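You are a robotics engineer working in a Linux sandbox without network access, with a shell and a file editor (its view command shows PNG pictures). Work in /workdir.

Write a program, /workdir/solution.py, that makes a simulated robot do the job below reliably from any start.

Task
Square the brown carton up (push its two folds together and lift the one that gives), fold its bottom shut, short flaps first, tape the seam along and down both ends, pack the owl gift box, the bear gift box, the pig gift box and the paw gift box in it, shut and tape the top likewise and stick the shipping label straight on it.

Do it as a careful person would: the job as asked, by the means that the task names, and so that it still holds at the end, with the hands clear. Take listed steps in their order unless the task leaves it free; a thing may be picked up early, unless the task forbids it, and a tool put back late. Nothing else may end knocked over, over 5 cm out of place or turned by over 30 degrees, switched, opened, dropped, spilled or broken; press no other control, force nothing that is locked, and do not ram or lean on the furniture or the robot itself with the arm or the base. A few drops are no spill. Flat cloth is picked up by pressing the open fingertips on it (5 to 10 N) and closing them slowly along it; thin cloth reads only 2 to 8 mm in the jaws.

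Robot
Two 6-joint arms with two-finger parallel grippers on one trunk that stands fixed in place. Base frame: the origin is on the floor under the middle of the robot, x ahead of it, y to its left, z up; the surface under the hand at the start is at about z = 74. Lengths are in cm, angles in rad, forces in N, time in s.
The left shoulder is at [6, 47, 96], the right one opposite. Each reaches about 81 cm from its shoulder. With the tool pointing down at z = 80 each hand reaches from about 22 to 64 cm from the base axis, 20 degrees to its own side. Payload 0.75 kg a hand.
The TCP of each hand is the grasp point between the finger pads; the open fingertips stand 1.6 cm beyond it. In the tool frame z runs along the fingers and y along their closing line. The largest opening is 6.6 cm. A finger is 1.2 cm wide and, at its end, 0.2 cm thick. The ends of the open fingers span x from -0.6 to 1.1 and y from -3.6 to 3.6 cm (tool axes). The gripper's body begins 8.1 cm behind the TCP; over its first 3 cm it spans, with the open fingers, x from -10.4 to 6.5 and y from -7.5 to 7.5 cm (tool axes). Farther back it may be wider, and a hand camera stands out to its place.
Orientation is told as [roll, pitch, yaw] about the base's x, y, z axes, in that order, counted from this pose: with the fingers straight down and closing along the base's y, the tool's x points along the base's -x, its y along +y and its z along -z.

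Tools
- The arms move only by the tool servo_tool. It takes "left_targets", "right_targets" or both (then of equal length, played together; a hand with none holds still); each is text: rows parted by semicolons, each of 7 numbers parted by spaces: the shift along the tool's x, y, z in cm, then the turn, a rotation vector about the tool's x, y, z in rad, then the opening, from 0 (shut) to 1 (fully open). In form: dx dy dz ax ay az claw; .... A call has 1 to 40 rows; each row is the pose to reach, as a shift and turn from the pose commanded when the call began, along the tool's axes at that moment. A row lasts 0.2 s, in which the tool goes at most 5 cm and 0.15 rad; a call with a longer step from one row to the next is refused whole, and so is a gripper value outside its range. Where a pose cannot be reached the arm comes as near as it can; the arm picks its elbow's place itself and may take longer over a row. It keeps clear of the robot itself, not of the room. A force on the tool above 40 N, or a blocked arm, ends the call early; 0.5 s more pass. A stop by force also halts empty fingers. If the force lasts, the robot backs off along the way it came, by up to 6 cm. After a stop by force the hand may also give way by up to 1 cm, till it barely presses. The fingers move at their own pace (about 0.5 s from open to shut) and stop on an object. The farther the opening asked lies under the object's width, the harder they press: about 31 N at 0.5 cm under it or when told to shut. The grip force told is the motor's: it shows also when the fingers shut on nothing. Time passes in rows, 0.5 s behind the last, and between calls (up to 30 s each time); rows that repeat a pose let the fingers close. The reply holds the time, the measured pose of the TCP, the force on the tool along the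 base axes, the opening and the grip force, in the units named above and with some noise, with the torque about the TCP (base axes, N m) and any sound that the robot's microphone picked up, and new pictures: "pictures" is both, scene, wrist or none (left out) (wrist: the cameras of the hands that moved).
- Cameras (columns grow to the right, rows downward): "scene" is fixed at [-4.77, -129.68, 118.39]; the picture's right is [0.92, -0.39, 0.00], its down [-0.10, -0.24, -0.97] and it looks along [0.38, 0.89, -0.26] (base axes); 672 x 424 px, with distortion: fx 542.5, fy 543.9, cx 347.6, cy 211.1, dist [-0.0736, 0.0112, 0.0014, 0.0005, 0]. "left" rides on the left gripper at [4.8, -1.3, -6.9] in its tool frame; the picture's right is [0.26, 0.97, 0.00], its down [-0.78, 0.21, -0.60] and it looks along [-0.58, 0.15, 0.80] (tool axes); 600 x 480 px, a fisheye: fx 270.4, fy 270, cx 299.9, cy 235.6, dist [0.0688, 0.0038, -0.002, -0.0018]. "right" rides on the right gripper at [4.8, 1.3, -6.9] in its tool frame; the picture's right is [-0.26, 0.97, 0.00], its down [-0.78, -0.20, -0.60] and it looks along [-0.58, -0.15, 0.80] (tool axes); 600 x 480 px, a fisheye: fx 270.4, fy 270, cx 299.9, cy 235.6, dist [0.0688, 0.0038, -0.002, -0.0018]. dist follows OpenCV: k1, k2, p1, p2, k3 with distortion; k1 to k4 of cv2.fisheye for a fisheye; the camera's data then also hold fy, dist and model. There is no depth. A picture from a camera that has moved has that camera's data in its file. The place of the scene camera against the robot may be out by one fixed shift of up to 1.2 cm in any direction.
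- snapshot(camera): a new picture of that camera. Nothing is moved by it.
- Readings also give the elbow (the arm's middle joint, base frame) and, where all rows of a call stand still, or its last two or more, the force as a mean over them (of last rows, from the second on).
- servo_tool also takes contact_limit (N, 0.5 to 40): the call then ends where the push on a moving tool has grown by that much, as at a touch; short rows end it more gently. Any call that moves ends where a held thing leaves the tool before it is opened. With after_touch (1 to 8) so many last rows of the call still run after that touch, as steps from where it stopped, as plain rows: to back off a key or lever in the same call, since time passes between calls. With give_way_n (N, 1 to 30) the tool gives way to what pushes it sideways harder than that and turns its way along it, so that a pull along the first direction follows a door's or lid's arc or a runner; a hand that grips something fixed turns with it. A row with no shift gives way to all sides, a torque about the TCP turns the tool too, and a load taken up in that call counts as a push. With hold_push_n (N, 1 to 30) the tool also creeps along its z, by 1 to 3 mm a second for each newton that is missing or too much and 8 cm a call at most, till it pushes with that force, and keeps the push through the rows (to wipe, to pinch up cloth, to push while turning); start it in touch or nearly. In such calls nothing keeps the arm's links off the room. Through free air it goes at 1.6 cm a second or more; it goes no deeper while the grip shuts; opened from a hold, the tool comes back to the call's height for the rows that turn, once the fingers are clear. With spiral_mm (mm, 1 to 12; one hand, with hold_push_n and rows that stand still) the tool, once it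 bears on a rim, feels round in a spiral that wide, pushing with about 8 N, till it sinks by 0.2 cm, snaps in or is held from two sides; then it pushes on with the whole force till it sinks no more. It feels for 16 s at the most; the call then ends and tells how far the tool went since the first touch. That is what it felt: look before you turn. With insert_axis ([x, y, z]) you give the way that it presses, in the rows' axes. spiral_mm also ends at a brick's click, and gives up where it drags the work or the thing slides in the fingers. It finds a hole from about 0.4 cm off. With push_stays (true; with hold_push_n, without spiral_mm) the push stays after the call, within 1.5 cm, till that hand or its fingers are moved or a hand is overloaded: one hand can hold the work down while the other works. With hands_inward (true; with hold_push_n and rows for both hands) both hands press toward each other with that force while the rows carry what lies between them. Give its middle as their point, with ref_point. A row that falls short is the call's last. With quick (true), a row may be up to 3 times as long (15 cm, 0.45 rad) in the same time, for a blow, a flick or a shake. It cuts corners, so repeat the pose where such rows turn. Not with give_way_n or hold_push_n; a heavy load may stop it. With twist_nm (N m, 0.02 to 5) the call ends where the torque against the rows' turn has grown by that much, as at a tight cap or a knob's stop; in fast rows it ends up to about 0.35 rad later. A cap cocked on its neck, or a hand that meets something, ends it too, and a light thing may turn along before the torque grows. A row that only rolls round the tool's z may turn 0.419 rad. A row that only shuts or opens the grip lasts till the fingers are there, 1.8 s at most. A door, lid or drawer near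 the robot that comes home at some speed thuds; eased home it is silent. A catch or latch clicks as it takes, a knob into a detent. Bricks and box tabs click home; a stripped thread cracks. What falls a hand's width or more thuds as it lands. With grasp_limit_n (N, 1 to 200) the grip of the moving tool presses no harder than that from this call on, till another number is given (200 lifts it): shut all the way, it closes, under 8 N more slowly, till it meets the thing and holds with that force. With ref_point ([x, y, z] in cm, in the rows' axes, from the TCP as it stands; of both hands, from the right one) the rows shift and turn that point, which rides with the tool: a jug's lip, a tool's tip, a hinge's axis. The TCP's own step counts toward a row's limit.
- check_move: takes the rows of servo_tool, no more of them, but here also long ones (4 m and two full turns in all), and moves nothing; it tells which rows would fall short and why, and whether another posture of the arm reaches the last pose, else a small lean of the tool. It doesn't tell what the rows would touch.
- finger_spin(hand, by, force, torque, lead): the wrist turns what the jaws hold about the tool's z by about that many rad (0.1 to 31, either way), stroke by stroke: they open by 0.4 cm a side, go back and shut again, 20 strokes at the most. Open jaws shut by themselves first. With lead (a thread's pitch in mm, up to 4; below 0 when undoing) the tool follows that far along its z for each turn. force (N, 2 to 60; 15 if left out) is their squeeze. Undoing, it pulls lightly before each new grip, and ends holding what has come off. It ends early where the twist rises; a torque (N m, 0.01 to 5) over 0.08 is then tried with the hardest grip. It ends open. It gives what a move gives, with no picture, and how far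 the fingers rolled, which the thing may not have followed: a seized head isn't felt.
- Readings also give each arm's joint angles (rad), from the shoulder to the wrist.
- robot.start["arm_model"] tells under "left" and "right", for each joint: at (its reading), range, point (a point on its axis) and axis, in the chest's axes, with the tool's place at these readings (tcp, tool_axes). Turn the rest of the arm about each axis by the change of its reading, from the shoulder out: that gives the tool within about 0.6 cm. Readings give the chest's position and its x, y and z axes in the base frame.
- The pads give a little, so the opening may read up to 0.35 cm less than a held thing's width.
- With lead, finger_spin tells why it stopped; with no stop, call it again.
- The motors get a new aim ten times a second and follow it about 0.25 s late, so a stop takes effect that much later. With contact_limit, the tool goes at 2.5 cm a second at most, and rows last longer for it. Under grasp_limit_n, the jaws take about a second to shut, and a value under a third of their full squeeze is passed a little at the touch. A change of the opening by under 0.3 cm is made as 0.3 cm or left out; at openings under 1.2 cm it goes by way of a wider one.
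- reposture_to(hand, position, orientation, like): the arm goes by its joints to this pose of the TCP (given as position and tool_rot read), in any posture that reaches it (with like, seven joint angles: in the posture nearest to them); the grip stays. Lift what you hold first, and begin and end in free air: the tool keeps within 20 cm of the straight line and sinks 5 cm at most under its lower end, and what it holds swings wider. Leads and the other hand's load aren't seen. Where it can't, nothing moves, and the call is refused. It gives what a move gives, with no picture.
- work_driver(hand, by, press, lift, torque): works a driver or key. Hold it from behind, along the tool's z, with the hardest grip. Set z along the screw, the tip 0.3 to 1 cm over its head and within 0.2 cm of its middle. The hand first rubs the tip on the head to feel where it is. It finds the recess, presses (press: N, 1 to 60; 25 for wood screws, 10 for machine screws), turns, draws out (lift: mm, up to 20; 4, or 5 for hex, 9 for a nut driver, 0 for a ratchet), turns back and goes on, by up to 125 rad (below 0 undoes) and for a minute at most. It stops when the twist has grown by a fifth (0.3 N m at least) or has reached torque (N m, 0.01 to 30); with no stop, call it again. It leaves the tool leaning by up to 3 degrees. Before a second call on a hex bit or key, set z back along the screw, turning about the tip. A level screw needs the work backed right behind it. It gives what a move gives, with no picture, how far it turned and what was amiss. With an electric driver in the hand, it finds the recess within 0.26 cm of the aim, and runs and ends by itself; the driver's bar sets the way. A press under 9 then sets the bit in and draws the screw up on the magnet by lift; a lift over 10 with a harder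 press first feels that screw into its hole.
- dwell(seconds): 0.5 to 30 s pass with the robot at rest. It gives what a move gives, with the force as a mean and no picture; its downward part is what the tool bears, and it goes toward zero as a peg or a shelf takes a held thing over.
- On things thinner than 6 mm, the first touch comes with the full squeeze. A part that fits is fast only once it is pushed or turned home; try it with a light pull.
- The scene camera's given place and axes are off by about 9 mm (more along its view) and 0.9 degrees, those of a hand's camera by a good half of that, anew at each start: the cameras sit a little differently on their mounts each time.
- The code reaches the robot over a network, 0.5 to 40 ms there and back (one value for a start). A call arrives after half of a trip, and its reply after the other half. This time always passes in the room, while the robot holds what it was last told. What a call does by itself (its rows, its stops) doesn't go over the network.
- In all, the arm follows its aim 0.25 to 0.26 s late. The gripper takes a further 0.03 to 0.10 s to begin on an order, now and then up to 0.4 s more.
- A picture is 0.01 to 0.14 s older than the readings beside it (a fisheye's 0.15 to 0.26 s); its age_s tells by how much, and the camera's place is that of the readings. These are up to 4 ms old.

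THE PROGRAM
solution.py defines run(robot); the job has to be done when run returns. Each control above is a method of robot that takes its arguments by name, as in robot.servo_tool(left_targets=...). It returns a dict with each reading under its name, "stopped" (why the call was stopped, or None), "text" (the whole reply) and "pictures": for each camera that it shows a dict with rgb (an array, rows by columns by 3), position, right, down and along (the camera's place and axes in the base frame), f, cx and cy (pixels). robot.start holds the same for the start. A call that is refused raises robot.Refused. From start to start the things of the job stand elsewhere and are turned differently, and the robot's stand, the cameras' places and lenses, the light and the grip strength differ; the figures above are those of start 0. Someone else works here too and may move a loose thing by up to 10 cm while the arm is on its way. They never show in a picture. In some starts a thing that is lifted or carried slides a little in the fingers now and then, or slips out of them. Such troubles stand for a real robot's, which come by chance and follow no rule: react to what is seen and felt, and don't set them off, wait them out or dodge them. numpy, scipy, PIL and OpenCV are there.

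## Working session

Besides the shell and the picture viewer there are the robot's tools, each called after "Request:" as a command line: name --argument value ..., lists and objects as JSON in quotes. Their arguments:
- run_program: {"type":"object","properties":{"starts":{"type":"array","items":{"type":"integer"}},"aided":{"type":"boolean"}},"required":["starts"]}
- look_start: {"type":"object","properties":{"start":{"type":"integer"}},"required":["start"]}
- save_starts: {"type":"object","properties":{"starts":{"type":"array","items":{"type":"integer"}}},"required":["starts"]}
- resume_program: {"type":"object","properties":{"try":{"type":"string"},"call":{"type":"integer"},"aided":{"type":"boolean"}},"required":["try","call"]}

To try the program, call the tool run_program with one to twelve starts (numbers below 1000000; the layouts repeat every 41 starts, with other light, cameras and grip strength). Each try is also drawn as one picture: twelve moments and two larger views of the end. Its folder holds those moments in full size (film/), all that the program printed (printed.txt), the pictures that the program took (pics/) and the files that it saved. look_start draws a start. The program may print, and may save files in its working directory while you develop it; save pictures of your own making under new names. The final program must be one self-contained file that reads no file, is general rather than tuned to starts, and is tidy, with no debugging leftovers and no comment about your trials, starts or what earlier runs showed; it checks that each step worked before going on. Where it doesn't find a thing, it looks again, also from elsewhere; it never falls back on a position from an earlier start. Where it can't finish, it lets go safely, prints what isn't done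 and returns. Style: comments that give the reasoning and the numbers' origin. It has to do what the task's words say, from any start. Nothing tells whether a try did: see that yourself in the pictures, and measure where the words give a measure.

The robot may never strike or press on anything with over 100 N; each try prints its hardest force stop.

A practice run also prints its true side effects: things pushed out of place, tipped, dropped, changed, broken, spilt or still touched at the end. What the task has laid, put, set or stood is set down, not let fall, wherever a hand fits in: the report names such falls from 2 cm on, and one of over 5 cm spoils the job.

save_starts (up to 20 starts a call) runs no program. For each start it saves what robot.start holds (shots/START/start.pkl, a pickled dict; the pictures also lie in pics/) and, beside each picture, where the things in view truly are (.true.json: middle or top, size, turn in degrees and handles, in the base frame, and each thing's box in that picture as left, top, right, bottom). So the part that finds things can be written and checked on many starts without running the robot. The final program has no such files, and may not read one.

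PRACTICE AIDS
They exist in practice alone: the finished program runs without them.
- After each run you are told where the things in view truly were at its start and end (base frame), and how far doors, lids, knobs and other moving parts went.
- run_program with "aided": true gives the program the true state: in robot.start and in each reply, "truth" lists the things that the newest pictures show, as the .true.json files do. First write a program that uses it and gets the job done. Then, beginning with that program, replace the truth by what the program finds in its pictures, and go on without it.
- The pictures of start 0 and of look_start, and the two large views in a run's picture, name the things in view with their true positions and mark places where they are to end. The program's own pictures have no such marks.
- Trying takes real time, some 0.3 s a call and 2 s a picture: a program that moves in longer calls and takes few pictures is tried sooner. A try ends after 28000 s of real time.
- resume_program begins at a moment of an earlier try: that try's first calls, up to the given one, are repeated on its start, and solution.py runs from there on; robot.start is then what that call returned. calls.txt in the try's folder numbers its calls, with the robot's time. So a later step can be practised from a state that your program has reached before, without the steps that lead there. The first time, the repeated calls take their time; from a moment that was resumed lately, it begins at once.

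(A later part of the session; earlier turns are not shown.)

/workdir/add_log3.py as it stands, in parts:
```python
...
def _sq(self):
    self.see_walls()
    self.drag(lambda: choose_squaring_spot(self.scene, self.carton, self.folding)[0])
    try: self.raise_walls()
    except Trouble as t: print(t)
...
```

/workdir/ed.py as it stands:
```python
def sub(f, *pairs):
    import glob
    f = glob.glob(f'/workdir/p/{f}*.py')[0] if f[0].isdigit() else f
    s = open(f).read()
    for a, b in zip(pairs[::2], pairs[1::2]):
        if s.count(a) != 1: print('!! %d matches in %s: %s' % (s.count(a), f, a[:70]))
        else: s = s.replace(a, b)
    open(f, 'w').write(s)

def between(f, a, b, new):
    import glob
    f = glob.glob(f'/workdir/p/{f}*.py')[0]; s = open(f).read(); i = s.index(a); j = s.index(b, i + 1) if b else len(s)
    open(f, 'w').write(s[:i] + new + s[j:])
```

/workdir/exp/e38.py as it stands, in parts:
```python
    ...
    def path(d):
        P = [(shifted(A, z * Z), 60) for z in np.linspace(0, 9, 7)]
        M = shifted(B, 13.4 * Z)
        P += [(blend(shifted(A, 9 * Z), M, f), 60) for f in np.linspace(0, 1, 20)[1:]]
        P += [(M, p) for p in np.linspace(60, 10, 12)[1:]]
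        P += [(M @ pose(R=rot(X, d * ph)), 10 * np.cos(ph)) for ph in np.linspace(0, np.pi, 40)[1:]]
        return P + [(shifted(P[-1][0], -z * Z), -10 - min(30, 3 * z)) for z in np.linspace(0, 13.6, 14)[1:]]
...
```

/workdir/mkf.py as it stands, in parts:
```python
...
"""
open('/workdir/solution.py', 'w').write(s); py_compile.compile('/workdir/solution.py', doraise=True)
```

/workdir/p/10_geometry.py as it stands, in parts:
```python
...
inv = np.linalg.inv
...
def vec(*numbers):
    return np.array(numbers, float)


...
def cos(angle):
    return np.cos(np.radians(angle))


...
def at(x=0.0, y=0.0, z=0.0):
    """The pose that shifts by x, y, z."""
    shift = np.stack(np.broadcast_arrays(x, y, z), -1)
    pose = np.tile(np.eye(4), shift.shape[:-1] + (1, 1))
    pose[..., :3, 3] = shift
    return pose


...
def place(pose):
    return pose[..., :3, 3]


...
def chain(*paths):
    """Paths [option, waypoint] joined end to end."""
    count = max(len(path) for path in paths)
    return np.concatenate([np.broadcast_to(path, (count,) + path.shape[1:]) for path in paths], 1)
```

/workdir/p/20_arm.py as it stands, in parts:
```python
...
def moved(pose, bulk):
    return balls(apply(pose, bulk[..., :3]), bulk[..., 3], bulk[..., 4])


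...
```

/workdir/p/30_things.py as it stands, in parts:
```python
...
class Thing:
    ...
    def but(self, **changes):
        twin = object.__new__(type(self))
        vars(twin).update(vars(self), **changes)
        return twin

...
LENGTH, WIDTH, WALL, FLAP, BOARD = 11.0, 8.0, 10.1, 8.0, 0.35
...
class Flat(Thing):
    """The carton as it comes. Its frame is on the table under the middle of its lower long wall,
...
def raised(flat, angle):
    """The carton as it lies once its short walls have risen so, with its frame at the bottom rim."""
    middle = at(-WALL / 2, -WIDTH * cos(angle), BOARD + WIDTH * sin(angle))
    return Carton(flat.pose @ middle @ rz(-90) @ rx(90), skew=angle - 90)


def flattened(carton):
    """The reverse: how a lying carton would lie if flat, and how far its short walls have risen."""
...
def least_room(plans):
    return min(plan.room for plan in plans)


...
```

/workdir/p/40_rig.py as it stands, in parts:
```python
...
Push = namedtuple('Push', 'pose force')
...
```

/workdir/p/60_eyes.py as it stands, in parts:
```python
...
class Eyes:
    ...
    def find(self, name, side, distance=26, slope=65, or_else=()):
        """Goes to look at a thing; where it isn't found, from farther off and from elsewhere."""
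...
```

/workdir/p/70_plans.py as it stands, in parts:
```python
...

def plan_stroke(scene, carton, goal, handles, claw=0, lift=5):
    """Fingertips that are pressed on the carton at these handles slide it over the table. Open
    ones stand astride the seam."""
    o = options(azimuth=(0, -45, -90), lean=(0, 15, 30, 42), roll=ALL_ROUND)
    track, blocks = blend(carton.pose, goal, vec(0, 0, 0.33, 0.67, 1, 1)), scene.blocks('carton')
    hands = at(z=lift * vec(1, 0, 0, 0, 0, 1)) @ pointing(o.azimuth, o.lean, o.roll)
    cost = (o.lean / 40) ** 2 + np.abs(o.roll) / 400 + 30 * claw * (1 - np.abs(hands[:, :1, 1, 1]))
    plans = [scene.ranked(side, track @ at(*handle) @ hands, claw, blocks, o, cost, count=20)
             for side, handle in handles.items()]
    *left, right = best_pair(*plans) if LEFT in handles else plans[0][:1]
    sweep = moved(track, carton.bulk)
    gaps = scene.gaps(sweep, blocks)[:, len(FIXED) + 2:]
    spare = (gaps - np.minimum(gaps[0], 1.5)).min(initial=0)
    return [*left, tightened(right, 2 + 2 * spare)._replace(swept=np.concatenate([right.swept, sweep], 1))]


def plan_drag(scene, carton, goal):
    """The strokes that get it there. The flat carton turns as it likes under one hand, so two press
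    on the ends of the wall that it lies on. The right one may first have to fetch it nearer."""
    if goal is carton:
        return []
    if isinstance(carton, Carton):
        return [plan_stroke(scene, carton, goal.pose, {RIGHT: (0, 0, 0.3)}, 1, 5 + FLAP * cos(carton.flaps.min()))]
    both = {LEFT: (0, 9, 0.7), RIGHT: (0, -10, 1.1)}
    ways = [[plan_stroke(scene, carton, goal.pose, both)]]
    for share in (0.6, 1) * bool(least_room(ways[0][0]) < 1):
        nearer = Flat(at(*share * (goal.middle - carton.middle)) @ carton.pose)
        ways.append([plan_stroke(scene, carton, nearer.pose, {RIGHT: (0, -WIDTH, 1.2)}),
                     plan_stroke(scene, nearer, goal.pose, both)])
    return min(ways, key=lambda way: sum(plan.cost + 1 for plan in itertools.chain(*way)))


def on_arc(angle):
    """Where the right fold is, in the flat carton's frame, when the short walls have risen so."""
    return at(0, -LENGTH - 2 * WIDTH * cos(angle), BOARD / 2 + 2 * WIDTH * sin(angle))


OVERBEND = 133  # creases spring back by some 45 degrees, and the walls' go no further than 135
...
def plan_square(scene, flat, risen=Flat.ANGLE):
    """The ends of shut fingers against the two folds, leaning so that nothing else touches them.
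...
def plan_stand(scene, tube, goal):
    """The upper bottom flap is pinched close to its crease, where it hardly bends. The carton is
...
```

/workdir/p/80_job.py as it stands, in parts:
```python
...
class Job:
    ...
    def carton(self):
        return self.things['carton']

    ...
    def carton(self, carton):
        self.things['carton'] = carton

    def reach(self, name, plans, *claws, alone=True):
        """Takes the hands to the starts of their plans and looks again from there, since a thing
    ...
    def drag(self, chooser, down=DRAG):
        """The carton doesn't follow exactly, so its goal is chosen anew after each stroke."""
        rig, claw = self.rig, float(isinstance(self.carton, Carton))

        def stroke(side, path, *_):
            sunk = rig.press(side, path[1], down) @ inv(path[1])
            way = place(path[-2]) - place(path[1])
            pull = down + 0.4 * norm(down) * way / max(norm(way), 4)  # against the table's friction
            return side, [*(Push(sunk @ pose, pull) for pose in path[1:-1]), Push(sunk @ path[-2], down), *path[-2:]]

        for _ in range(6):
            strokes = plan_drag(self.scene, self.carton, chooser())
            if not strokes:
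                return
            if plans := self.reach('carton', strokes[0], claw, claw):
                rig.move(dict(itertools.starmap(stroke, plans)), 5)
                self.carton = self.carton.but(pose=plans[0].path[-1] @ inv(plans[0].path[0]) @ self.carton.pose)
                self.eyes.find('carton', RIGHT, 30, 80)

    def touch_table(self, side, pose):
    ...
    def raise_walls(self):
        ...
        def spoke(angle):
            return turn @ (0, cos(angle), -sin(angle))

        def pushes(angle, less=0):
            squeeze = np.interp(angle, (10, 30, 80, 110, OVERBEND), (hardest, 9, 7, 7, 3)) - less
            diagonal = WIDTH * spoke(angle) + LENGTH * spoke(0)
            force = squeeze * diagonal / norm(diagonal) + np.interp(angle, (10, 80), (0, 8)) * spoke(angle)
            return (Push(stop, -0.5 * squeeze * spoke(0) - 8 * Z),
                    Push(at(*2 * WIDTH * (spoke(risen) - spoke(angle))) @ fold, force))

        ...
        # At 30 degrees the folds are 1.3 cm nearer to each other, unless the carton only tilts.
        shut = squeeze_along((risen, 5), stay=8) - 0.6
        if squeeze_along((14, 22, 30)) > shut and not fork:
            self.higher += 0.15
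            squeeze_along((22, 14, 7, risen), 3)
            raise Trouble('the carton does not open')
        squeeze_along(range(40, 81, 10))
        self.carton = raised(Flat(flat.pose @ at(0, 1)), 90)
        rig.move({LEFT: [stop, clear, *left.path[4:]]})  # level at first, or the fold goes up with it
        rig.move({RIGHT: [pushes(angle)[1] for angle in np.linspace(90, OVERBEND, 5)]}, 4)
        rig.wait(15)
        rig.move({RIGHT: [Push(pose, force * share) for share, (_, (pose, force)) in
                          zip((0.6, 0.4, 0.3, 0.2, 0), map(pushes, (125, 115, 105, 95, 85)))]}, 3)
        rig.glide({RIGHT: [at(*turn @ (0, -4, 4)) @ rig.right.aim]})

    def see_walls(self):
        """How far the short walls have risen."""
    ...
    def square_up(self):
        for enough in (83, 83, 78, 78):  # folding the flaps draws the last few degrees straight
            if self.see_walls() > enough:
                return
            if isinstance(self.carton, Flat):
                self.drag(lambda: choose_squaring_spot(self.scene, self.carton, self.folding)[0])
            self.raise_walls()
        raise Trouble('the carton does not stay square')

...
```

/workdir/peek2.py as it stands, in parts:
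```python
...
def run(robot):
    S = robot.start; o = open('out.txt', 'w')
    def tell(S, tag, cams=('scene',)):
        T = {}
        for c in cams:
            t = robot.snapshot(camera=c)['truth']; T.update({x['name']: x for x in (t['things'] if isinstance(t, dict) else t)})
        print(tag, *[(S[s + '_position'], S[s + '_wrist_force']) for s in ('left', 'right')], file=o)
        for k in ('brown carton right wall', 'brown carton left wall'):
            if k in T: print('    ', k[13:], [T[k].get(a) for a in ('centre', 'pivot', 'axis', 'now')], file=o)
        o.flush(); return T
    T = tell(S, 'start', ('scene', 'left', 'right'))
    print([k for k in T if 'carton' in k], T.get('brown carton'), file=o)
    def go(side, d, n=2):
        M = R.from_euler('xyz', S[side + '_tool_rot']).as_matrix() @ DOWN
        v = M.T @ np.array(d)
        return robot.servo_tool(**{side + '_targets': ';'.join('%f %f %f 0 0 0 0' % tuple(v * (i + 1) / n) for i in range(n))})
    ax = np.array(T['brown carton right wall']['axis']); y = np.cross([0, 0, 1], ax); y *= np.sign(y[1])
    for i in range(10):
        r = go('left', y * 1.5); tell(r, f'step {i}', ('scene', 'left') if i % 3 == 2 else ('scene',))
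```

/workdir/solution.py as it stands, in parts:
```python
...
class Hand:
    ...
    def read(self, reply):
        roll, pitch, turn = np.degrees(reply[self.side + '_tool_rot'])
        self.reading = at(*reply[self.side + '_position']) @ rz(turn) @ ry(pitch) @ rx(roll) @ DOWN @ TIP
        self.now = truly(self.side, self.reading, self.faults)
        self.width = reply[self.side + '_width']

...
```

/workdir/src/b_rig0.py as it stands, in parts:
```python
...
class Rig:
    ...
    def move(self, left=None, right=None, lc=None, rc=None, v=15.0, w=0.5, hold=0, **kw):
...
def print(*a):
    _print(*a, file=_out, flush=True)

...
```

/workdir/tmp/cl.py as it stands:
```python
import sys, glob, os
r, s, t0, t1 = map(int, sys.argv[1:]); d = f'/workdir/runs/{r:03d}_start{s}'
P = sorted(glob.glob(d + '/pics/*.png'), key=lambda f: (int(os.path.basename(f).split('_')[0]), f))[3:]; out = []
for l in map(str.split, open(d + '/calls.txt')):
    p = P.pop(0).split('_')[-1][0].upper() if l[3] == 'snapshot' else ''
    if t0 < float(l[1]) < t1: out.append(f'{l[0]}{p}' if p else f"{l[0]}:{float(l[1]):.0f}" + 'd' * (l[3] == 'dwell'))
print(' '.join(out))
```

```bash
cd /workdir && python3 - <<'EOF'
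s=open('peek2.py').read()
s=s[:s.index("    for i in range(10)")]+'''    r = go('right', np.array([0, 0.2, -1.1]), 3); tell(r, 'pinned')
    r = go('left', y * 4, 3); tell(r, 'level')
    r = go('left', y * 9 + [0, 0, 17], 12); tell(r, 'away')
'''
s=s.replace("    print([k for k in T if 'carton' in k], T.get('brown carton'), file=o)\n","").replace("('scene', 'left', 'right')","('scene',)")
open('solution.py','w').write(s)
EOF
sed -n '/^class Carton/,/^class Gun/p' p/30_things.py
```

```text
class Carton(Thing):
    """The squared carton. Its frame is in the middle of the rim that is worked on, level with the
    long flaps' creases, with x along the seam and z out of the carton.

    `flaps` are the angles of that rim's flaps, 0 when straight and 90 when shut. `floored` says
    that the other end is shut, `skew` by how much the walls are out of square.
    """
    HALVES = WIDTH, WIDTH, LENGTH, LENGTH
    CLEAR = property(lambda self: 0.73 if self.flaps.min() > 80 else 0.8)  # tape hides the seam

    def __init__(self, pose, flaps=(0, 0, 0, 0), floored=False, skew=0.0):
        super().__init__(pose)
        self.flaps, self.floored, self.skew = vec(*flaps), floored, skew

    @property
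    def height(self):
        return WALL + (BOARD / 2 if self.floored else FLAP)

    def standing(self, x, y, azimuth):
        return self.but(pose=at(x, y, TABLE + self.height) @ rz(azimuth))

    def fallen(self):
        """Standing, or lying on a long wall; with one end shut, also upside down."""
        shut = self.floored or self.flaps.min() > 80
        carton = Carton(None, floored=shut).standing(*self.middle[:2], yaw(self.pose))
        middle = carton.pose @ at(z=WIDTH + BOARD - carton.height)
        facing = 180 * (self.pose[:3, 2] @ middle[:3, 1] > 0)
        lying = [carton.but(pose=middle @ rz(turn) @ rx(90) @ at(z=WALL / 2)) for turn in (facing, facing + 180)]
        return [carton, *lying, Carton(None, [90] * 4).put_at(carton)][:4 if shut else 2]

    def put_at(self, other):
        return self.standing(*place(other.pose)[:2], yaw(other.pose))

    def with_flaps(self, pair, angle):
        flaps = self.flaps.copy()
        flaps[list(pair)] = angle
        return self.but(flaps=flaps)

    @property
    def creases(self):
        """A frame at the middle of each flap's crease: x points inward, z out of the carton.
        The short flaps are creased one board lower, so that the long ones can lie on them."""
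        ends = rz(vec(180, 0)) @ at(-LENGTH) @ rz(self.skew) @ at(-BOARD / 2, 0, -BOARD)
        sides = rz(vec(90, -90) + self.skew) @ at(-WIDTH) @ rz(-self.skew) @ at(-BOARD / 2)
        return np.concatenate([ends, sides])

    @property
    def parts(self):
        """The four flaps, then the four walls."""
        creases, down = self.creases, self.height / 2
        flaps, walls = creases @ ry(self.flaps) @ at(z=FLAP / 2), creases @ at(z=-down)
        return ([Block(p, vec(BOARD / 2, h, FLAP / 2)) for p, h in zip(flaps, self.HALVES)]
                + [Block(p, vec(BOARD / 2, h, down)) for p, h in zip(walls, self.HALVES)])

    def panels(self, step):
        """The rims of the flaps, which are cut 0.25 cm narrow, and of the walls."""
        rims = []
        for crease, angle, half, low in zip(self.creases, self.flaps, self.HALVES, (BOARD, BOARD, 0, 0)):
            down = self.height / 2 - low
            rims += [rectangle(crease @ ry(angle) @ at(z=FLAP / 2) @ ry(-90), FLAP / 2, half - 0.25, step),
                     rectangle(crease @ at(z=-down) @ ry(-90), down, half + BOARD / 2, step)]
        return rims

    @property
    def outline(self):
        return np.concatenate(self.panels(1.0))

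    def varied(self, change, frame):
        return super().varied(change, frame).but(skew=self.skew + change[6], flaps=self.flaps + change[7:])

    @property
    def bulk(self):
        top = FLAP * max(0, cos(self.flaps).max())
        half = vec(LENGTH + BOARD, WIDTH + BOARD, (top + self.height) / 2)
        return moved(at(z=top - half[2]), filling(half, 2.5))


def raised(flat, angle):
    """The carton as it lies once its short walls have risen so, with its frame at the bottom rim."""
    middle = at(-WALL / 2, -WIDTH * cos(angle), BOARD + WIDTH * sin(angle))
    return Carton(flat.pose @ middle @ rz(-90) @ rx(90), skew=angle - 90)


def flattened(carton):
    """The reverse: how a lying carton would lie if flat, and how far its short walls have risen."""
    if isinstance(carton, Flat):
        return carton, Flat.ANGLE
    angle = 90 + carton.skew
    pose = carton.pose @ inv(raised(Flat(at()), angle).pose)
    return Flat(at(*place(pose)[:2], TABLE) @ rz(yaw(pose))), angle


# ==== The room that is left =======================================================================

# The robot's own bench, the arms' feet and the post behind them.
FIXED = [Block(at(-2.5, 0, 80.3), vec(20.5, 60, 3)), Block(at(-22, 3, 125), vec(5, 9, 45)),
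         Block(at(5, 47, 88), vec(9, 9, 5)), Block(at(5, -47, 88), vec(9, 9, 5))]
TABLE_TOP = Block(at(50, 0, TABLE - 50), vec(200, 200, 50))
MAP_X, MAP_Y = np.arange(10, 95, 0.5), np.arange(-95, 70, 0.5)

# One way of doing a step: the hand and its waypoints, the least clearance on the way, how much is
# wrong with it in all, the balls that it sweeps, and the values of the options that it took.
Plan = namedtuple('Plan', 'side path room cost swept choice')


def shortfall(room, enough):
    """What too little clearance costs; a collision costs far more."""
    return np.maximum(enough - room, 0) ** 2 + 30 * np.maximum(0.1 - room, 0)


def total_cost(plans):
    return sum(plan.cost for plan in plans)


def least_room(plans):
    return min(plan.room for plan in plans)


class Scene:
    """What is known of the table: the job's things, its near edge, and where else it is bare."""

    def __init__(self):
        self.things = {}
        self.edge = vec(0, 17)  # x = edge[0] * y + edge[1]
        # Distance from the nearest foreign thing. Until the table has been seen it is taken to
        # be covered with them, about 20 cm high.
        self.bare = np.full((len(MAP_X), len(MAP_Y)), -9.0)

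    def blocks(self, *left_out):
        return [block for name, thing in self.things.items() if name not in left_out
                for block in thing.blocks()]

    def without(self, *names, **added):
        scene = Scene()
        scene.edge, scene.bare = self.edge, self.bare
        scene.things = {name: thing for name, thing in self.things.items() if name not in names} | added
        return scene

    def inside_edge(self, points):
        return points[..., 0] - np.polyval(self.edge, points[..., 1])

    def gap_to_foreign(self, bulk):
        """Of foreign things only the ground is known. They are taken to rise from it at 2 in 1,
        which is steeper than the leaflet that leans behind the work."""
        i = np.clip((bulk[..., 0] - MAP_X[0]) * 2, 0, len(MAP_X) - 1).astype(int)
        j = np.clip((bulk[..., 1] - MAP_Y[0]) * 2, 0, len(MAP_Y) - 1).astype(int)
        rise = np.maximum(bulk[..., 2] - TABLE - 2, 0)
        return (0.9 * self.bare[i, j] + 0.45 * rise - bulk[..., 3]).min(-1)

    def gaps(self, bulk, blocks, bare=3.0):
        """Clearances of a set of balls, one for each obstacle, along the last axis."""
        blocks = [TABLE_TOP._replace(bare=bare), *FIXED, *blocks]
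        gaps = [self.gap_to_foreign(bulk), *(gap_to_block(bulk, block) for block in blocks)]
        return np.stack(np.broadcast_arrays(*gaps), -1)

    def ranked(self, side, paths, claw, blocks, choices, cost=0.0, load=NOTHING, beside=NOTHING,
               enough=2.0, count=1):
        """The best few of the paths. Each clearance under `enough` adds to an option's cost.

        `beside` are the other arm's balls. Options are looked at in the order of what their
        joints alone cost, until none that is left can be better.
        """
        joints, span = posture(side, paths)
        jumps = np.abs(np.diff(joints, axis=1)).max((1, 2), initial=0) > 120
        slack = np.where(jumps, -9, joint_room(joints, span).min(1))
        floor = np.ravel(cost) + shortfall(slack, enough)
        order, plans = np.argsort(floor), []
        for first in range(0, len(order), 24):
            batch = order[first:first + 24]
            if len(plans) == count and floor[batch[0]] >= plans[-1].cost - 0.3:
                break
            bulk = arm_bulk(side, joints[batch], claw, load)
            these = [b._replace(pose=b.pose[batch]) if b.pose.ndim == 4 else b for b in blocks]
            gaps = np.column_stack([self.gaps(bulk, these).min(1),
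                                    gap_to_itself(bulk, load).min(1),
                                    gap_between(bulk, beside).min(1)])
            costs = floor[batch] + shortfall(gaps, enough).sum(1)
            plans += [Plan(side, paths[i], min(slack[i], gaps[k].min()), costs[k], bulk[k],
                           SimpleNamespace(**{name: v[i, 0] for name, v in vars(choices).items()}))
                      for k, i in enumerate(batch)]
            plans = sorted(plans, key=lambda plan: plan.cost)[:count]
        return plans

    def best(self, *args, **kwargs):
        return self.ranked(*args, **kwargs)[0]


def tightened(plan, room, enough=2.0):
    """The plan with one more clearance taken into account."""
    return plan._replace(room=min(plan.room, room), cost=plan.cost + shortfall(room, enough))


def best_pair(lefts, rights):
    """Of two hands' plans, played together, the pair that goes best. Each arm may be 1 cm from
    where it is read, so they keep 1 cm more from each other than from things."""
    lowest, best = np.inf, None
    for left, right in sorted(itertools.product(lefts, rights), key=lambda pair: pair[0].cost + pair[1].cost):
        if left.cost + right.cost < lowest - 0.2:
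            right = tightened(right, gap_between(left.swept, right.swept).min() - 1)
            if left.cost + right.cost < lowest:
                lowest, best = left.cost + right.cost, (left, right)
    return best
```

Request:
resume_program --try "133_start225" --call 185 --aided true

```text
start 225: the program ran to its end; ended at 352 s after 7 calls; force stops 0; side effects: pk carton right is still touched; picture: runs/139_start225/film.png
truly, at the start (base frame, cm): brown carton middle [41.5, -13.0, 74.2], turned -90.0 degrees; owl gift box middle [47.9, 23.3, 76.1], turned 175.0 degrees; brown carton inside top [37.0, -13.0, 82.3], turned -90.0 degrees; bear gift box middle [35.7, 25.4, 75.6], turned -128.0 degrees; pig gift box middle [41.5, 5.7, 75.7], turned -113.0 degrees; paw gift box middle [28.4, 2.5, 75.4], turned 163.0 degrees; shipping label middle [53.5, 11.5, 81.5], turned -90.0 degrees; brown carton left bottom flap middle [32.8, -10.0, 74.8], turned to 0.0 degrees (shut 90.0, open 0.0); brown carton front bottom flap middle [32.4, -13.0, 74.2], turned to 0.0 degrees (shut 90.0, open 0.0); brown carton left wall middle [41.5, -10.0, 74.8], turned to 2.0 degrees (shut 90.0, open 0.0); brown carton back bottom flap middle [32.4, -29.0, 75.1], turned to 0.0 degrees (shut 90.0, open 0.0); label feeder middle [56.1, 11.5, 77.7], turned -90.0 degrees; brown carton back wall middle [41.5, -29.0, 75.1], turned to 178.0 degrees (shut 90.0, open 0.0); brown carton left top flap middle [50.2, -10.0, 74.8], turned to 0.0 degrees (shut 90.0, open 0.0); brown carton right bottom flap middle [32.7, -32.0, 74.5], turned to -0.0 degrees (shut 90.0, open 0.0); brown carton front top flap middle [50.6, -13.0, 74.2], turned to 0.0 degrees (shut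 90.0, open 0.0)
truly, at the end (base frame, cm): brown carton middle [36.9, -15.1, 74.2], turned -94.0 degrees; brown carton inside top [32.4, -14.8, 82.3], turned -94.0 degrees; paw gift box middle [54.3, 39.6, 75.4], turned 170.0 degrees; brown carton right wall middle [36.0, -27.2, 82.3], turned to 83.2 degrees (shut 90.0, open 0.0); brown carton right bottom flap middle [27.3, -26.6, 82.3], turned to -0.0 degrees (shut 90.0, open 0.0); brown carton back wall middle [36.7, -17.0, 90.4], turned to 96.8 degrees (shut 90.0, open 0.0); brown carton back bottom flap middle [27.6, -16.3, 90.4], turned to 0.0 degrees (shut 90.0, open 0.0); brown carton right top flap middle [44.7, -27.8, 82.3], turned to -0.0 degrees (shut 90.0, open 0.0); brown carton back top flap middle [45.8, -17.6, 90.4], turned to 0.0 degrees (shut 90.0, open 0.0); brown carton left wall middle [37.6, -4.9, 82.3], turned to 83.2 degrees (shut 90.0, open 0.0); brown carton left bottom flap middle [28.9, -4.3, 82.3], turned to 0.0 degrees (shut 90.0, open 0.0); brown carton left top flap middle [46.3, -5.5, 82.3], turned to 0.0 degrees (shut 90.0, open 0.0); brown carton front bottom flap middle [27.7, -14.5, 74.3], turned to 1.3 degrees (shut 90.0, open 0.0); brown carton front top flap middle [46.0, -15.7, 74.2], turned to 0.0 degrees (shut 90.0, open 0.0); label feeder middle [56.1, 11.5, 77.7], turned -90.0 degrees; red tape gun middle [44.4, -56.1, 76.9], turned 10.0 degrees
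truly, parts that move: brown carton left bottom flap turns from 90 (shut) to 0 (open) degrees: 0 at the start, 0 to 0 on the way, 0 at the end; brown carton front bottom flap turns from 90 (shut) to 0 (open) degrees: 0 at the start, 0 to 1.6 on the way, 1.3 at the end; brown carton left wall turns from 90 (shut) to 0 (open) degrees: 2 at the start, 2 to 83.7 on the way, 83.2 at the end; brown carton back bottom flap turns from 90 (shut) to 0 (open) degrees: 0 at the start, 0 to 0 on the way, 0 at the end; brown carton back wall turns from 90 (shut) to 0 (open) degrees: 178 at the start, 96.3 to 178 on the way, 96.8 at the end; brown carton left top flap turns from 90 (shut) to 0 (open) degrees: 0 at the start, 0 to 0 on the way, 0 at the end; brown carton right bottom flap turns from 90 (shut) to 0 (open) degrees: -0 at the start, -0 to -0 on the way, -0 at the end; brown carton front top flap turns from 90 (shut) to 0 (open) degrees: 0 at the start, 0 to 0 on the way, 0 at the end
```

```bash
cd /workdir && cat runs/139_start225/out.txt; sed -n '/^def choose_squaring_spot/,/^def /p' p/70_plans.py; sed -n '/def find/,/def grip_on/p' p/60_eyes.py
```

```text
start ([34.58, -2.96, 75.04], [-2.6, 12.0, 15.1]) ([32.86, -29.58, 91.02], [-1.0, -2.6, 5.1])
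     right wall [[35.7, -27.6, 82.4], [36.0, -26.1, 74.5], [-1.0, 0.07, -0.03], 80.9]
     left wall [[37.3, -5.3, 82.6], [37.0, -6.7, 90.4], [-1.0, 0.07, -0.03], 80.9]
pinned ([34.59, -2.95, 75.04], [-0.1, 7.1, 11.1]) ([33.33, -28.83, 91.02], [-3.2, -4.3, 19.6])
     right wall [[36.0, -27.2, 82.3], [36.1, -26.1, 74.3], [-1.0, 0.07, 0.0], 83.7]
     left wall [[37.6, -4.9, 82.5], [37.5, -6.0, 90.5], [-1.0, 0.07, 0.0], 83.7]
level ([33.35, -0.83, 75.02], [4.1, -7.2, 6.2]) ([33.33, -28.78, 91.03], [-4.0, -4.1, 19.7])
     right wall [[36.0, -27.2, 82.3], [36.1, -26.1, 74.3], [-1.0, 0.07, 0.0], 83.3]
     left wall [[37.6, -4.9, 82.3], [37.5, -6.0, 90.3], [-1.0, 0.07, 0.0], 83.3]
away ([34.25, 9.11, 90.88], [2.6, -2.2, -1.0]) ([33.35, -28.78, 91.02], [-2.4, -4.3, 20.1])
     right wall [[36.0, -27.2, 82.3], [36.1, -26.1, 74.3], [-1.0, 0.07, 0.0], 83.2]
     left wall [[37.6, -4.9, 82.3], [37.5, -6.0, 90.3], [-1.0, 0.07, 0.0], 83.2]
def choose_squaring_spot(scene, flat, folding):
    """Where the carton lies, or else the nearest place with room for both hands at its folds."""
    def plans(spot):
        yield from plan_square(scene, spot)
        yield plan_stand(scene, raised(Flat(spot.pose @ at(0, 2)), 90), folding)
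        if spot is not flat:
            yield from itertools.chain(*plan_drag(scene, flat, spot))

    spots = [(0, flat)]
    for x, y, turn in lattice(range(-15, 10, 3), range(-12, 19, 3), range(-36, 37, 12)):
        pose = at(x, y) @ flat.pose @ Flat.MIDDLE @ rz(turn) @ inv(Flat.MIDDLE)
        ends = apply(pose @ Flat.MIDDLE, [(0, -LENGTH - WIDTH - 3, 0), (0, LENGTH + WIDTH + 3, 0)])
        if scene.inside_edge(ends).min() > 7:
            spots.append((6 + np.hypot(x, y) / 8 + abs(turn) / 12, Flat(pose)))
    return cheapest(spots, plans)


def choose_labelling_spot(scene, carton):
    def find(self, name, side, distance=26, slope=65, or_else=()):
        """Goes to look at a thing; where it isn't found, from farther off and from elsewhere."""
        target = self.scene.things[name].middle
        self.rig.rest(OTHER[side])
        azimuth = None
        for farther, turn in ((0, 50), (8, -100), (12, 50), (16, 0)):
            azimuth = self.aim(side, target, distance + farther, slope, azimuth) + turn
            if self.glance(name, side, 'scene', or_else=or_else, within=18 + farther):
                return self.scene.things[name]
        raise Trouble(f'the {name} is not found')

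    def grip_on(self, side, name, thing, *cameras):
    def find_casts(self):
        """Each camera's colour cast is told by the table. The carton is the yellowest third of it."""
        ground, seen = lattice(range(30, 60), range(-62, 30), [TABLE]), {}
        for view in self.views:
            pixels = view.project(ground)
            seen.setdefault(view.camera, []).extend(
                view.sample(view.colour, pixels)[view.sample(view.clear, pixels) > 0.9])
        for camera, colours in seen.items():
            self.casts[camera] = np.median(sorted(colours, key=lambda c: c[1])[len(colours) // 3:], 0)

    def still_view(self, side):
        self.rig.wait(0.5)
        self.views.append(self.view(side))
        return self.views[-1]

    def calibrate(self):
        """Finds each thing in each picture by itself, and then the faults that make all pictures
        agree best. Outlines that stay far off count less and less."""
        things, sights = self.scene.things, {}
        for view, (name, thing) in itertools.product(self.views, things.items()):
            merit, thing = self.searched(view, name, thing, ASKEW, *around(thing, 6, 10))
            if merit > 0.65:
                sights.setdefault(view, {})[name] = Sight(view, view.pose, thing, self.scene.blocks(name))
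        doubts = {**dict.fromkeys(things, ON_TABLE * (4, 4, 1, 1, 1, 2)),
                  **{(camera, 'mount'): doubt for camera, doubt in MOUNT.items()},
                  **{(side, 'faults'): FAULTS for side in SIDES},
                  **{view: PLAY[view.camera] for view in self.views}}
        spreads = np.concatenate(list(doubts.values()))
        index = dict(zip(doubts, np.split(np.arange(len(spreads)), np.cumsum(list(map(len, doubts.values()))))))

        def changes(values):
            return {key: (spreads * values)[i] for key, i in index.items()}

        def fitted(name, changed):
            return things[name].varied(changed[name], at(*place(things[name].pose)))

        def misfits(view, changed):
            pose = self.true_camera(view, changed)
            return np.concatenate([sight.shifts(pose, fitted(name, changed)) for name, sight in sights[view].items()])

        values = 0 * spreads
        for pixels in (60, 20, 8, 4, 3):
            weight, pull = np.eye(len(values)), -values
            for view, seen in sights.items():
                keys = index.keys() & {view, (view.camera, 'mount'), (view.camera, 'faults'), *seen}
                basis = np.eye(len(values))[np.concatenate([index[key] for key in keys])]
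                off = misfits(view, changes(values))
                levers = slopes(lambda step: misfits(view, changes(values + step @ basis)), 0 * basis[:, 0]) @ basis
                trust = np.concatenate([sight.weights for sight in seen.values()]) / (1 + (off / pixels) ** 2) ** 2 / 2
                weight, pull = weight + levers.T * trust @ levers, pull - levers.T * trust @ off
            values = values + np.linalg.solve(weight, pull)
        changed = changes(values)
        things.update({name: fitted(name, changed) for name in things})
        for view in self.views:
            view.pose = self.true_camera(view, changed)
        for camera in MOUNT:
            self.mounts[camera] = self.mounts[camera] + changed[camera, 'mount']
        for side, hand in self.rig.hands.items():
            hand.correct(changed[side, 'faults'])
```

```bash
cd /workdir && grep -n "self.drag(\|plan_stroke(\|plan_drag(" p/*.py && cat > tmp/e.py <<'EOF'
from ed import *
sub('80', '''        def pushes(angle, less=0):''', '''        def pushes(angle, less=0, deeper=0):''',
'''                    Push(at(*2 * WIDTH * (spoke(risen) - spoke(angle))) @ fold, force))''',
'''                    Push(at(*2 * WIDTH * spoke(risen) - (2 * WIDTH - deeper) * spoke(angle)) @ fold, force))''',
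'''        rig.move({LEFT: [stop, clear, *left.path[4:]]})  # level at first, or the fold goes up with it
        rig.move({RIGHT: [pushes(angle)[1] for angle in np.linspace(90, OVERBEND, 5)]}, 4)
''', '''        # Without its stop the carton slides off unless it is pinned down. The right hand has come
        # from below, so its joints' friction may bear all its push until it has turned back by 0.3 cm.
        pin, *arc = (pushes(angle, deeper=rig.right.miss @ spoke(80) + back)[1]
                     for angle, back in np.linspace((80, 0.3), (OVERBEND, 0), 6))
        rig.move({RIGHT: [pin]}, 1)
        rig.move({LEFT: [stop, clear, *left.path[4:]]})
        rig.move({RIGHT: arc}, 4)
''',
'''        """The carton doesn't follow exactly, so its goal is chosen anew after each stroke."""
        rig, claw = self.rig, float(isinstance(self.carton, Carton))
''', '''        """The carton doesn't follow exactly, so its goal is chosen anew after each stroke."""
        rig = self.rig
''',
'''            strokes = plan_drag(self.scene, self.carton, chooser())
            if not strokes:
                return
            if plans := self.reach('carton', strokes[0], claw, claw):
                rig.move(dict(itertools.starmap(stroke, plans)), 5)
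                self.carton = self.carton.but(pose=plans[0].path[-1] @ inv(plans[0].path[0]) @ self.carton.pose)
                self.eyes.find('carton', RIGHT, 30, 80)
''', '''            goal = chooser()
            strokes, squared = plan_drag(self.scene, self.carton, goal), isinstance(goal, Carton)
            if not strokes:
                return
            if plans := self.reach('carton', strokes[0], *[float(squared)] * 2):
                rig.move(dict(itertools.starmap(stroke, reversed(plans))), 5)
                self.carton = self.carton.but(pose=plans[0].path[-1] @ inv(plans[0].path[0]) @ self.carton.pose)
                if squared:
                    self.eyes.find('carton', RIGHT, 30, 80)
                else:
                    self.see_walls()
''',
'''            if isinstance(self.carton, Flat):
                self.drag(lambda: choose_squaring_spot(self.scene, self.carton, self.folding)[0])
''', '''            self.drag(lambda: choose_squaring_spot(self.scene, self.carton, self.folding)[0])
''')
sub('70', '''def plan_stroke(scene, carton, goal, handles, claw=0, lift=5):
    """Fingertips that are pressed on the carton at these handles slide it over the table. Open
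    ones stand astride the seam."""''', '''def plan_stroke(scene, carton, goal, handles, rise, claw=0):
    """Fingertips that are pressed on the carton at these handles slide it over the table. Open
    ones stand astride the seam. Unpressed, the handles stand off by `rise`."""''',
'''    hands = at(z=lift * vec(1, 0, 0, 0, 0, 1)) @ pointing''', '''    hands = at(*np.outer(rise + 5 * Z, (1, 0, 0, 0, 0, 1))) @ pointing''',
'''    on the ends of the wall that it lies on. The right one may first have to fetch it nearer."""
    if goal is carton:
        return []
    if isinstance(carton, Carton):
        return [plan_stroke(scene, carton, goal.pose, {RIGHT: (0, 0, 0.3)}, 1, 5 + FLAP * cos(carton.flaps.min()))]
    both = {LEFT: (0, 9, 0.7), RIGHT: (0, -10, 1.1)}
    ways = [[plan_stroke(scene, carton, goal.pose, both)]]
    for share in (0.6, 1) * bool(least_room(ways[0][0]) < 1):
        nearer = Flat(at(*share * (goal.middle - carton.middle)) @ carton.pose)
        ways.append([plan_stroke(scene, carton, nearer.pose, {RIGHT: (0, -WIDTH, 1.2)}),
                     plan_stroke(scene, nearer, goal.pose, both)])
''', '''    on the ends of the wall that it lies on. The right one may first have to fetch it nearer.
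    Walls that have half risen are pressed flat again."""
    if goal is carton:
        return []
    if isinstance(goal, Carton):
        return [plan_stroke(scene, carton, goal.pose, {RIGHT: (0, 0, 0.3)}, FLAP * cos(carton.flaps.min()) * Z, 1)]
    flat, risen = flattened(carton)
    both, rise = {LEFT: (0, 9, 0.7), RIGHT: (0, -10, 1.1)}, place(on_arc(risen) - on_arc(Flat.ANGLE))
    ways = [[plan_stroke(scene, flat, goal.pose, both, rise)]]
    for share in (0.6, 1) * bool(least_room(ways[0][0]) < 1):
        nearer = Flat(at(*share * (goal.middle - flat.middle)) @ flat.pose)
        ways.append([plan_stroke(scene, flat, nearer.pose, {RIGHT: (0, -WIDTH, 1.2)}, rise),
                     plan_stroke(scene, nearer, goal.pose, both, rise)])
''',
'''def choose_squaring_spot(scene, flat, folding):
    """Where the carton lies, or else the nearest place with room for both hands at its folds."""
    def plans(spot):
        yield from plan_square(scene, spot)
        yield plan_stand(scene, raised(Flat(spot.pose @ at(0, 2)), 90), folding)
        if spot is not flat:
            yield from itertools.chain(*plan_drag(scene, flat, spot))

    spots = [(0, flat)]
''', '''def choose_squaring_spot(scene, carton, folding):
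    """Where the carton lies, or else the nearest place with room for both hands at its folds. The
    further it has risen, the less readily it is moved."""
    def plans(spot):
        yield from plan_square(scene, *flattened(spot))
        yield plan_stand(scene, raised(Flat(flattened(spot)[0].pose @ at(0, 2)), 90), folding)
        yield from itertools.chain(*plan_drag(scene, carton, spot))

    spots, (flat, risen) = [(0, carton)], flattened(carton)
''', '''spots.append((6 + np.hypot(x, y) / 8''', '''spots.append((5 + risen / 2 + np.hypot(x, y) / 8''')
EOF
PYTHONPATH=. python3 tmp/e.py && grep -n "ANGLE" p/*.py | head; sed -n '/^def cheapest/,/^def /p' p/*.py | head -30; python3 tmp/cl.py 133 225 350 420
```

```text
p/70_plans.py:125:def plan_stroke(scene, carton, goal, handles, claw=0, lift=5):
p/70_plans.py:141:def plan_drag(scene, carton, goal):
p/70_plans.py:147:        return [plan_stroke(scene, carton, goal.pose, {RIGHT: (0, 0, 0.3)}, 1, 5 + FLAP * cos(carton.flaps.min()))]
p/70_plans.py:149:    ways = [[plan_stroke(scene, carton, goal.pose, both)]]
p/70_plans.py:152:        ways.append([plan_stroke(scene, carton, nearer.pose, {RIGHT: (0, -WIDTH, 1.2)}),
p/70_plans.py:153:                     plan_stroke(scene, nearer, goal.pose, both)])
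p/70_plans.py:595:            yield from itertools.chain(*plan_drag(scene, flat, spot))
p/70_plans.py:613:            yield from itertools.chain(*plan_drag(scene, carton, spot))
p/80_job.py:160:            strokes = plan_drag(self.scene, self.carton, chooser())
p/80_job.py:243:                self.drag(lambda: choose_squaring_spot(self.scene, self.carton, self.folding)[0])
p/80_job.py:383:        self.drag(self.taping_spot, HOLD_DOWN)
p/80_job.py:445:            self.drag(self.taping_spot)
p/80_job.py:493:        self.drag(lambda: choose_labelling_spot(self.scene, self.carton)[0])
p/30_things.py:176:    ANGLE = 2  # the short walls' slope, by which the right fold stands 0.55 cm off the table
p/30_things.py:268:        return carton, Flat.ANGLE
p/70_plans.py:150:    both, rise = {LEFT: (0, 9, 0.7), RIGHT: (0, -10, 1.1)}, place(on_arc(risen) - on_arc(Flat.ANGLE))
p/70_plans.py:173:def plan_square(scene, flat, risen=Flat.ANGLE):
def cheapest(candidates, planner):
    """Of (cost, value) pairs, the value for which the planner's plans add least, with these."""
    lowest, choice = np.inf, None
    for cost, value in sorted(candidates, key=lambda candidate: candidate[0]):
        plans, more = [], iter(planner(value))
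        while cost < lowest - 0.3:
            plan = next(more, None)
            if plan is None:
                lowest, choice = cost, (value, plans)
            else:
                plans.append(plan)
                cost += plan.cost
    expect(choice, 'there is no room for the carton on the table')
    return choice


def carton_spots(scene, carton, xs, ys, azimuths, inside):
186:351 187:356 188:371d 189:377 190:378 191:381 192:382 193:383d 194R 195S 196:389 197:392 198:393d 199L 200S 201:396d 202:400 203:403 204:405 205:406d 206R 207S 208:410 209:414 210:415d 211L 212S 213:417d
```

```bash
cd /workdir && export OMP_NUM_THREADS=1 OPENBLAS_NUM_THREADS=1 && cat > tmp/e.py <<'EOF'
from ed import *
sub('70', 'spots.append((5 + risen / 2 + np', 'spots.append((4 + risen + np')
EOF
PYTHONPATH=. python3 tmp/e.py && cat > add_r.py <<'EOF'

_init = Job.__init__
def init(self, r): _init(self, r); self.risings = (8, 22, 40, 60, 80)
Job.__init__ = init
EOF
python3 mkf.py 133 225 190 3 4 'raised(Flat(at(36.5,-14,TABLE)), 90)' add_r.py
```

```text
folding [ 36.  -10.   92.1] 143 skew 0.0 flaps [0. 0. 0. 0.] taping [ 36.  -10.   92.1] 143 skew 0.0 flaps [0. 0. 0. 0.] packing [34.   6.  84.3] 95 skew 0.0 flaps [-20. -20. -45. -45.]
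```

Request:
resume_program --try "133_start225" --call 190 --aided true

```text
start 225: the program ran to its end; ended at 2673 s after 803 calls; force stops 0; side effects: none; picture: runs/140_start225/film.png
truly, at the start (base frame, cm): brown carton middle [41.5, -13.0, 74.2], turned -90.0 degrees; owl gift box middle [47.9, 23.3, 76.1], turned 175.0 degrees; brown carton inside top [37.0, -13.0, 82.3], turned -90.0 degrees; bear gift box middle [35.7, 25.4, 75.6], turned -128.0 degrees; pig gift box middle [41.5, 5.7, 75.7], turned -113.0 degrees; paw gift box middle [28.4, 2.5, 75.4], turned 163.0 degrees; shipping label middle [53.5, 11.5, 81.5], turned -90.0 degrees; brown carton left bottom flap middle [32.8, -10.0, 74.8], turned to 0.0 degrees (shut 90.0, open 0.0); brown carton front bottom flap middle [32.4, -13.0, 74.2], turned to 0.0 degrees (shut 90.0, open 0.0); brown carton left wall middle [41.5, -10.0, 74.8], turned to 2.0 degrees (shut 90.0, open 0.0); brown carton back bottom flap middle [32.4, -29.0, 75.1], turned to 0.0 degrees (shut 90.0, open 0.0); label feeder middle [56.1, 11.5, 77.7], turned -90.0 degrees; brown carton back wall middle [41.5, -29.0, 75.1], turned to 178.0 degrees (shut 90.0, open 0.0); brown carton left top flap middle [50.2, -10.0, 74.8], turned to 0.0 degrees (shut 90.0, open 0.0); brown carton right bottom flap middle [32.7, -32.0, 74.5], turned to -0.0 degrees (shut 90.0, open 0.0); brown carton front top flap middle [50.6, -13.0, 74.2], turned to 0.0 degrees (shut 90.0, open 0.0)
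truly, at the end (base frame, cm): brown carton middle [44.5, -4.7, 87.1], turned 146.0 degrees; brown carton inside top [39.9, -11.4, 91.6], turned 146.0 degrees; bear gift box middle [32.5, 34.3, 75.6], turned 98.0 degrees; shipping label middle [53.5, 11.5, 81.5], turned -90.0 degrees; brown carton back bottom flap middle [35.5, -18.4, 96.2], turned to -0.9 degrees (shut 90.0, open 0.0); brown carton back wall middle [35.5, -18.4, 87.1], turned to 89.0 degrees (shut 90.0, open 0.0); brown carton left bottom flap middle [49.3, -17.9, 95.9], turned to -1.0 degrees (shut 90.0, open 0.0); little owl middle [31.5, 51.0, 75.9], turned -90.0 degrees; brown carton left wall middle [49.2, -17.8, 87.1], turned to 91.0 degrees (shut 90.0, open 0.0); brown carton right bottom flap middle [30.8, -5.3, 95.9], turned to 0.9 degrees (shut 90.0, open 0.0); brown carton back top flap middle [35.2, -18.8, 78.0], turned to -7.4 degrees (shut 90.0, open 0.0); brown carton front bottom flap middle [44.4, -4.7, 96.3], turned to 1.0 degrees (shut 90.0, open 0.0); brown carton right wall middle [30.7, -5.2, 87.1], turned to 91.0 degrees (shut 90.0, open 0.0); red tape gun middle [44.4, -56.1, 76.9], turned 10.0 degrees; brown carton left top flap middle [49.3, -17.8, 78.4], turned to -0.4 degrees (shut 90.0, open 0.0); brown carton right top flap middle [30.8, -5.2, 78.4], turned to 0.2 degrees (shut 90.0, open 0.0)
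truly, parts that move: brown carton left bottom flap turns from 90 (shut) to 0 (open) degrees: 0 at the start, -1 to 0.9 on the way, -1 at the end; brown carton front bottom flap turns from 90 (shut) to 0 (open) degrees: 0 at the start, 0 to 1.2 on the way, 1 at the end; brown carton left wall turns from 90 (shut) to 0 (open) degrees: 2 at the start, 2 to 135 on the way, 91 at the end; brown carton back bottom flap turns from 90 (shut) to 0 (open) degrees: 0 at the start, -6.1 to 1.6 on the way, -0.9 at the end; brown carton back wall turns from 90 (shut) to 0 (open) degrees: 178 at the start, 45 to 178 on the way, 89 at the end; brown carton left top flap turns from 90 (shut) to 0 (open) degrees: 0 at the start, -0.4 to 0.7 on the way, -0.4 at the end; brown carton right bottom flap turns from 90 (shut) to 0 (open) degrees: -0 at the start, -0.4 to 1 on the way, 0.9 at the end; brown carton front top flap turns from 90 (shut) to 0 (open) degrees: 0 at the start, 0 to 1.1 on the way, 0.7 at the end
Could not square the carton up: the carton does not stay square
Could not square the carton up: the carton does not stay square
Could not square the carton up: there is no room for the hands at the carton
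Could not square the carton up: there is no room for the hands at the carton
Could not square the carton up: there is no room for the hands at the carton
Could not square the carton up: there is no room for the hands at the carton
Done.
```

```bash
cd /workdir && cut -c1-170 runs/140_start225/out.txt | head -50
```

```text
  378 == 3 square the carton up
  383 #0 see carton rs 0.98 err [-0.2  0.3  0.1  0.6] [ 0  1  1 -1 -2] true [  33.6  -10.6   79.2 -103.3] [-52   0   1   1   0]
  396 #1 see carton lrs 0.87 err [-0.2  0.3  0.1 -0.4] [0 2 1 0 0] true [  33.6  -10.6   79.2 -103.3] [-52   0   1  -1   0]
  408   press right [0.  0.  0.2]
  413   press left [0.  0.  0.4]
  428 #2 see carton rs 1.05 err [-0.3  0.2  0.4 -0.3] [ 0 -2  1  2  0] true [  33.1  -23.3   75.  -103.9] [-86   0   0   0   0]
  439 #3 see carton lrs 0.89 err [-0.3  0.3  0.   0.3]
  439    square/l 0.7 rail-26x0x16@2 x=-2.5 lean=35 swin=0 roll=90
  494    held [  35.5  -14.2   77.7 -104.5] [-66   0   0   1   0]
  506 #4 see carton rs 1.00 err [-0.2  0.4 -0.5  0.6] [ 1  1 -1  0 -4] true [  35.5  -14.2   77.7 -104.5] [-66   0   0   1   0]
  527 #5 see carton lrs 0.87 err [-0.2  0.2  0.  -1. ] [ 1  1  0  0 -1] true [  35.5  -14.2   77.7 -104.5] [-66   0   0   2   0]
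  538   press right [ 0.   0.  -0.3]
  543   press left [ 0.   0.  -0.2]
  557 #6 see carton rs 1.09 err [-0.2  0.5  0.  -0. ]
  567 #7 see carton lrs 1.04 err [ 0.1  0.4  0.  -0.2]
  567    square/l 0.8 rail-11x8x0@3 x=0 lean=40 swin=0 roll=90
  622    held [  35.5  -10.1   76.8 -108.6] [-72   0   0   0   0]
  634 #8 see carton rs 1.01 err [-0.1  0.4 -0.3  1.3] [ 0  2  0  0 -5] true [  35.5  -10.1   76.8 -108.6] [-72   0  -2   0   0]
  656 #9 see carton lrs 0.90 err [-0.2  0.2  0.1 -0.5] [0 3 1 2 1] true [  35.5  -10.1   76.8 -108.6] [-72   0   0   0   0]
  666   press right [ 0.   0.  -0.1]
  670   press left [ 0.   0.  -0.2]
  686 #10 see carton rs 1.04 err [-0.3  0.3  0.   0.1]
  696 #11 see carton lrs 1.01 err [-0.3  0.3  0.   0.2]
  730 heard thud
  750    held [  31.5  -13.4   77.4 -103.9] [-67   0  -1   1   1]
  762 #12 see carton rs 1.05 err [-0.   0.3 -0.2  0.2] [ 1  0  0  0 -4] true [  31.5  -13.4   77.4 -103.9] [-67   0  -1   1   1]
  781 #13 see carton lrs 0.89 err [-0.1  0.2  0.  -0.9] [1 2 1 0 0] true [  31.5  -13.4   77.4 -103.9] [-67   0  -1   1   1]
  792   press right [0. 0. 0.]
  797   press left [0.  0.  0.1]
  810 #14 see carton rs 1.14 err [-0.2  0.4  0.  -0.3]
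  821 #15 see carton lrs 1.08 err [ 0.1  0.4  0.  -0.2]
  821    square/l 0.7 rail-26x0x16@2 x=0 lean=35 swin=0 roll=90
  875    held [  33.1  -13.7   77.6 -105.2] [-66   0   0   0   0]
  882 TROUBLE the carton does not stay square < 
  891 == 3 square the carton up
  896 #16 see carton rs 1.04 err [-0.4  0.2 -0.2 -0.1] [1 0 1 0 1] true [  33.1  -13.7   77.6 -105.2] [-66   0  -1   1   0]
  918 #17 see carton lrs 0.88 err [-0.1  0.2 -0.  -1.2] [1 1 0 0 0] true [  33.1  -13.7   77.6 -105.2] [-66   0  -1   0   0]
  929   press right [0. 0. 0.]
  934   press left [0.  0.  0.2]
  948 #18 see carton rs 1.12 err [-0.3  0.4  0.   0.3]
  959 #19 see carton lrs 1.01 err [ 0.1  0.3  0.  -0.1]
  959    square/l 0.7 rail-26x0x16@2 x=-2.5 lean=35 swin=0 roll=90
 1013    held [  35.7  -13.8   77.7 -108.1] [-66   0   0   1   0]
 1025 #20 see carton rs 0.99 err [-0.2  0.3 -0.5  1. ] [ 1  1 -1 -1 -5] true [  35.7  -13.8   77.7 -108.1] [-66   0   0   1   0]
 1048 #21 see carton lrs 0.86 err [-0.3  0.1 -0.1 -0.6] [ 1  4 -1  0 -1] true [  35.7  -13.8   77.7 -108.1] [-66   0   0   0   0]
 1059   press right [ 0.   0.  -0.2]
 1064   press left [ 0.   0.  -0.3]
 1079 #22 see carton rs 1.09 err [-0.3  0.4  0.   0.6]
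 1089 #23 see carton lrs 1.05 err [0.  0.5 0.  0.4]
 1143    held [ 28.5 -17.8  77.2 -81.4] [-70   0   0   1   1]
```

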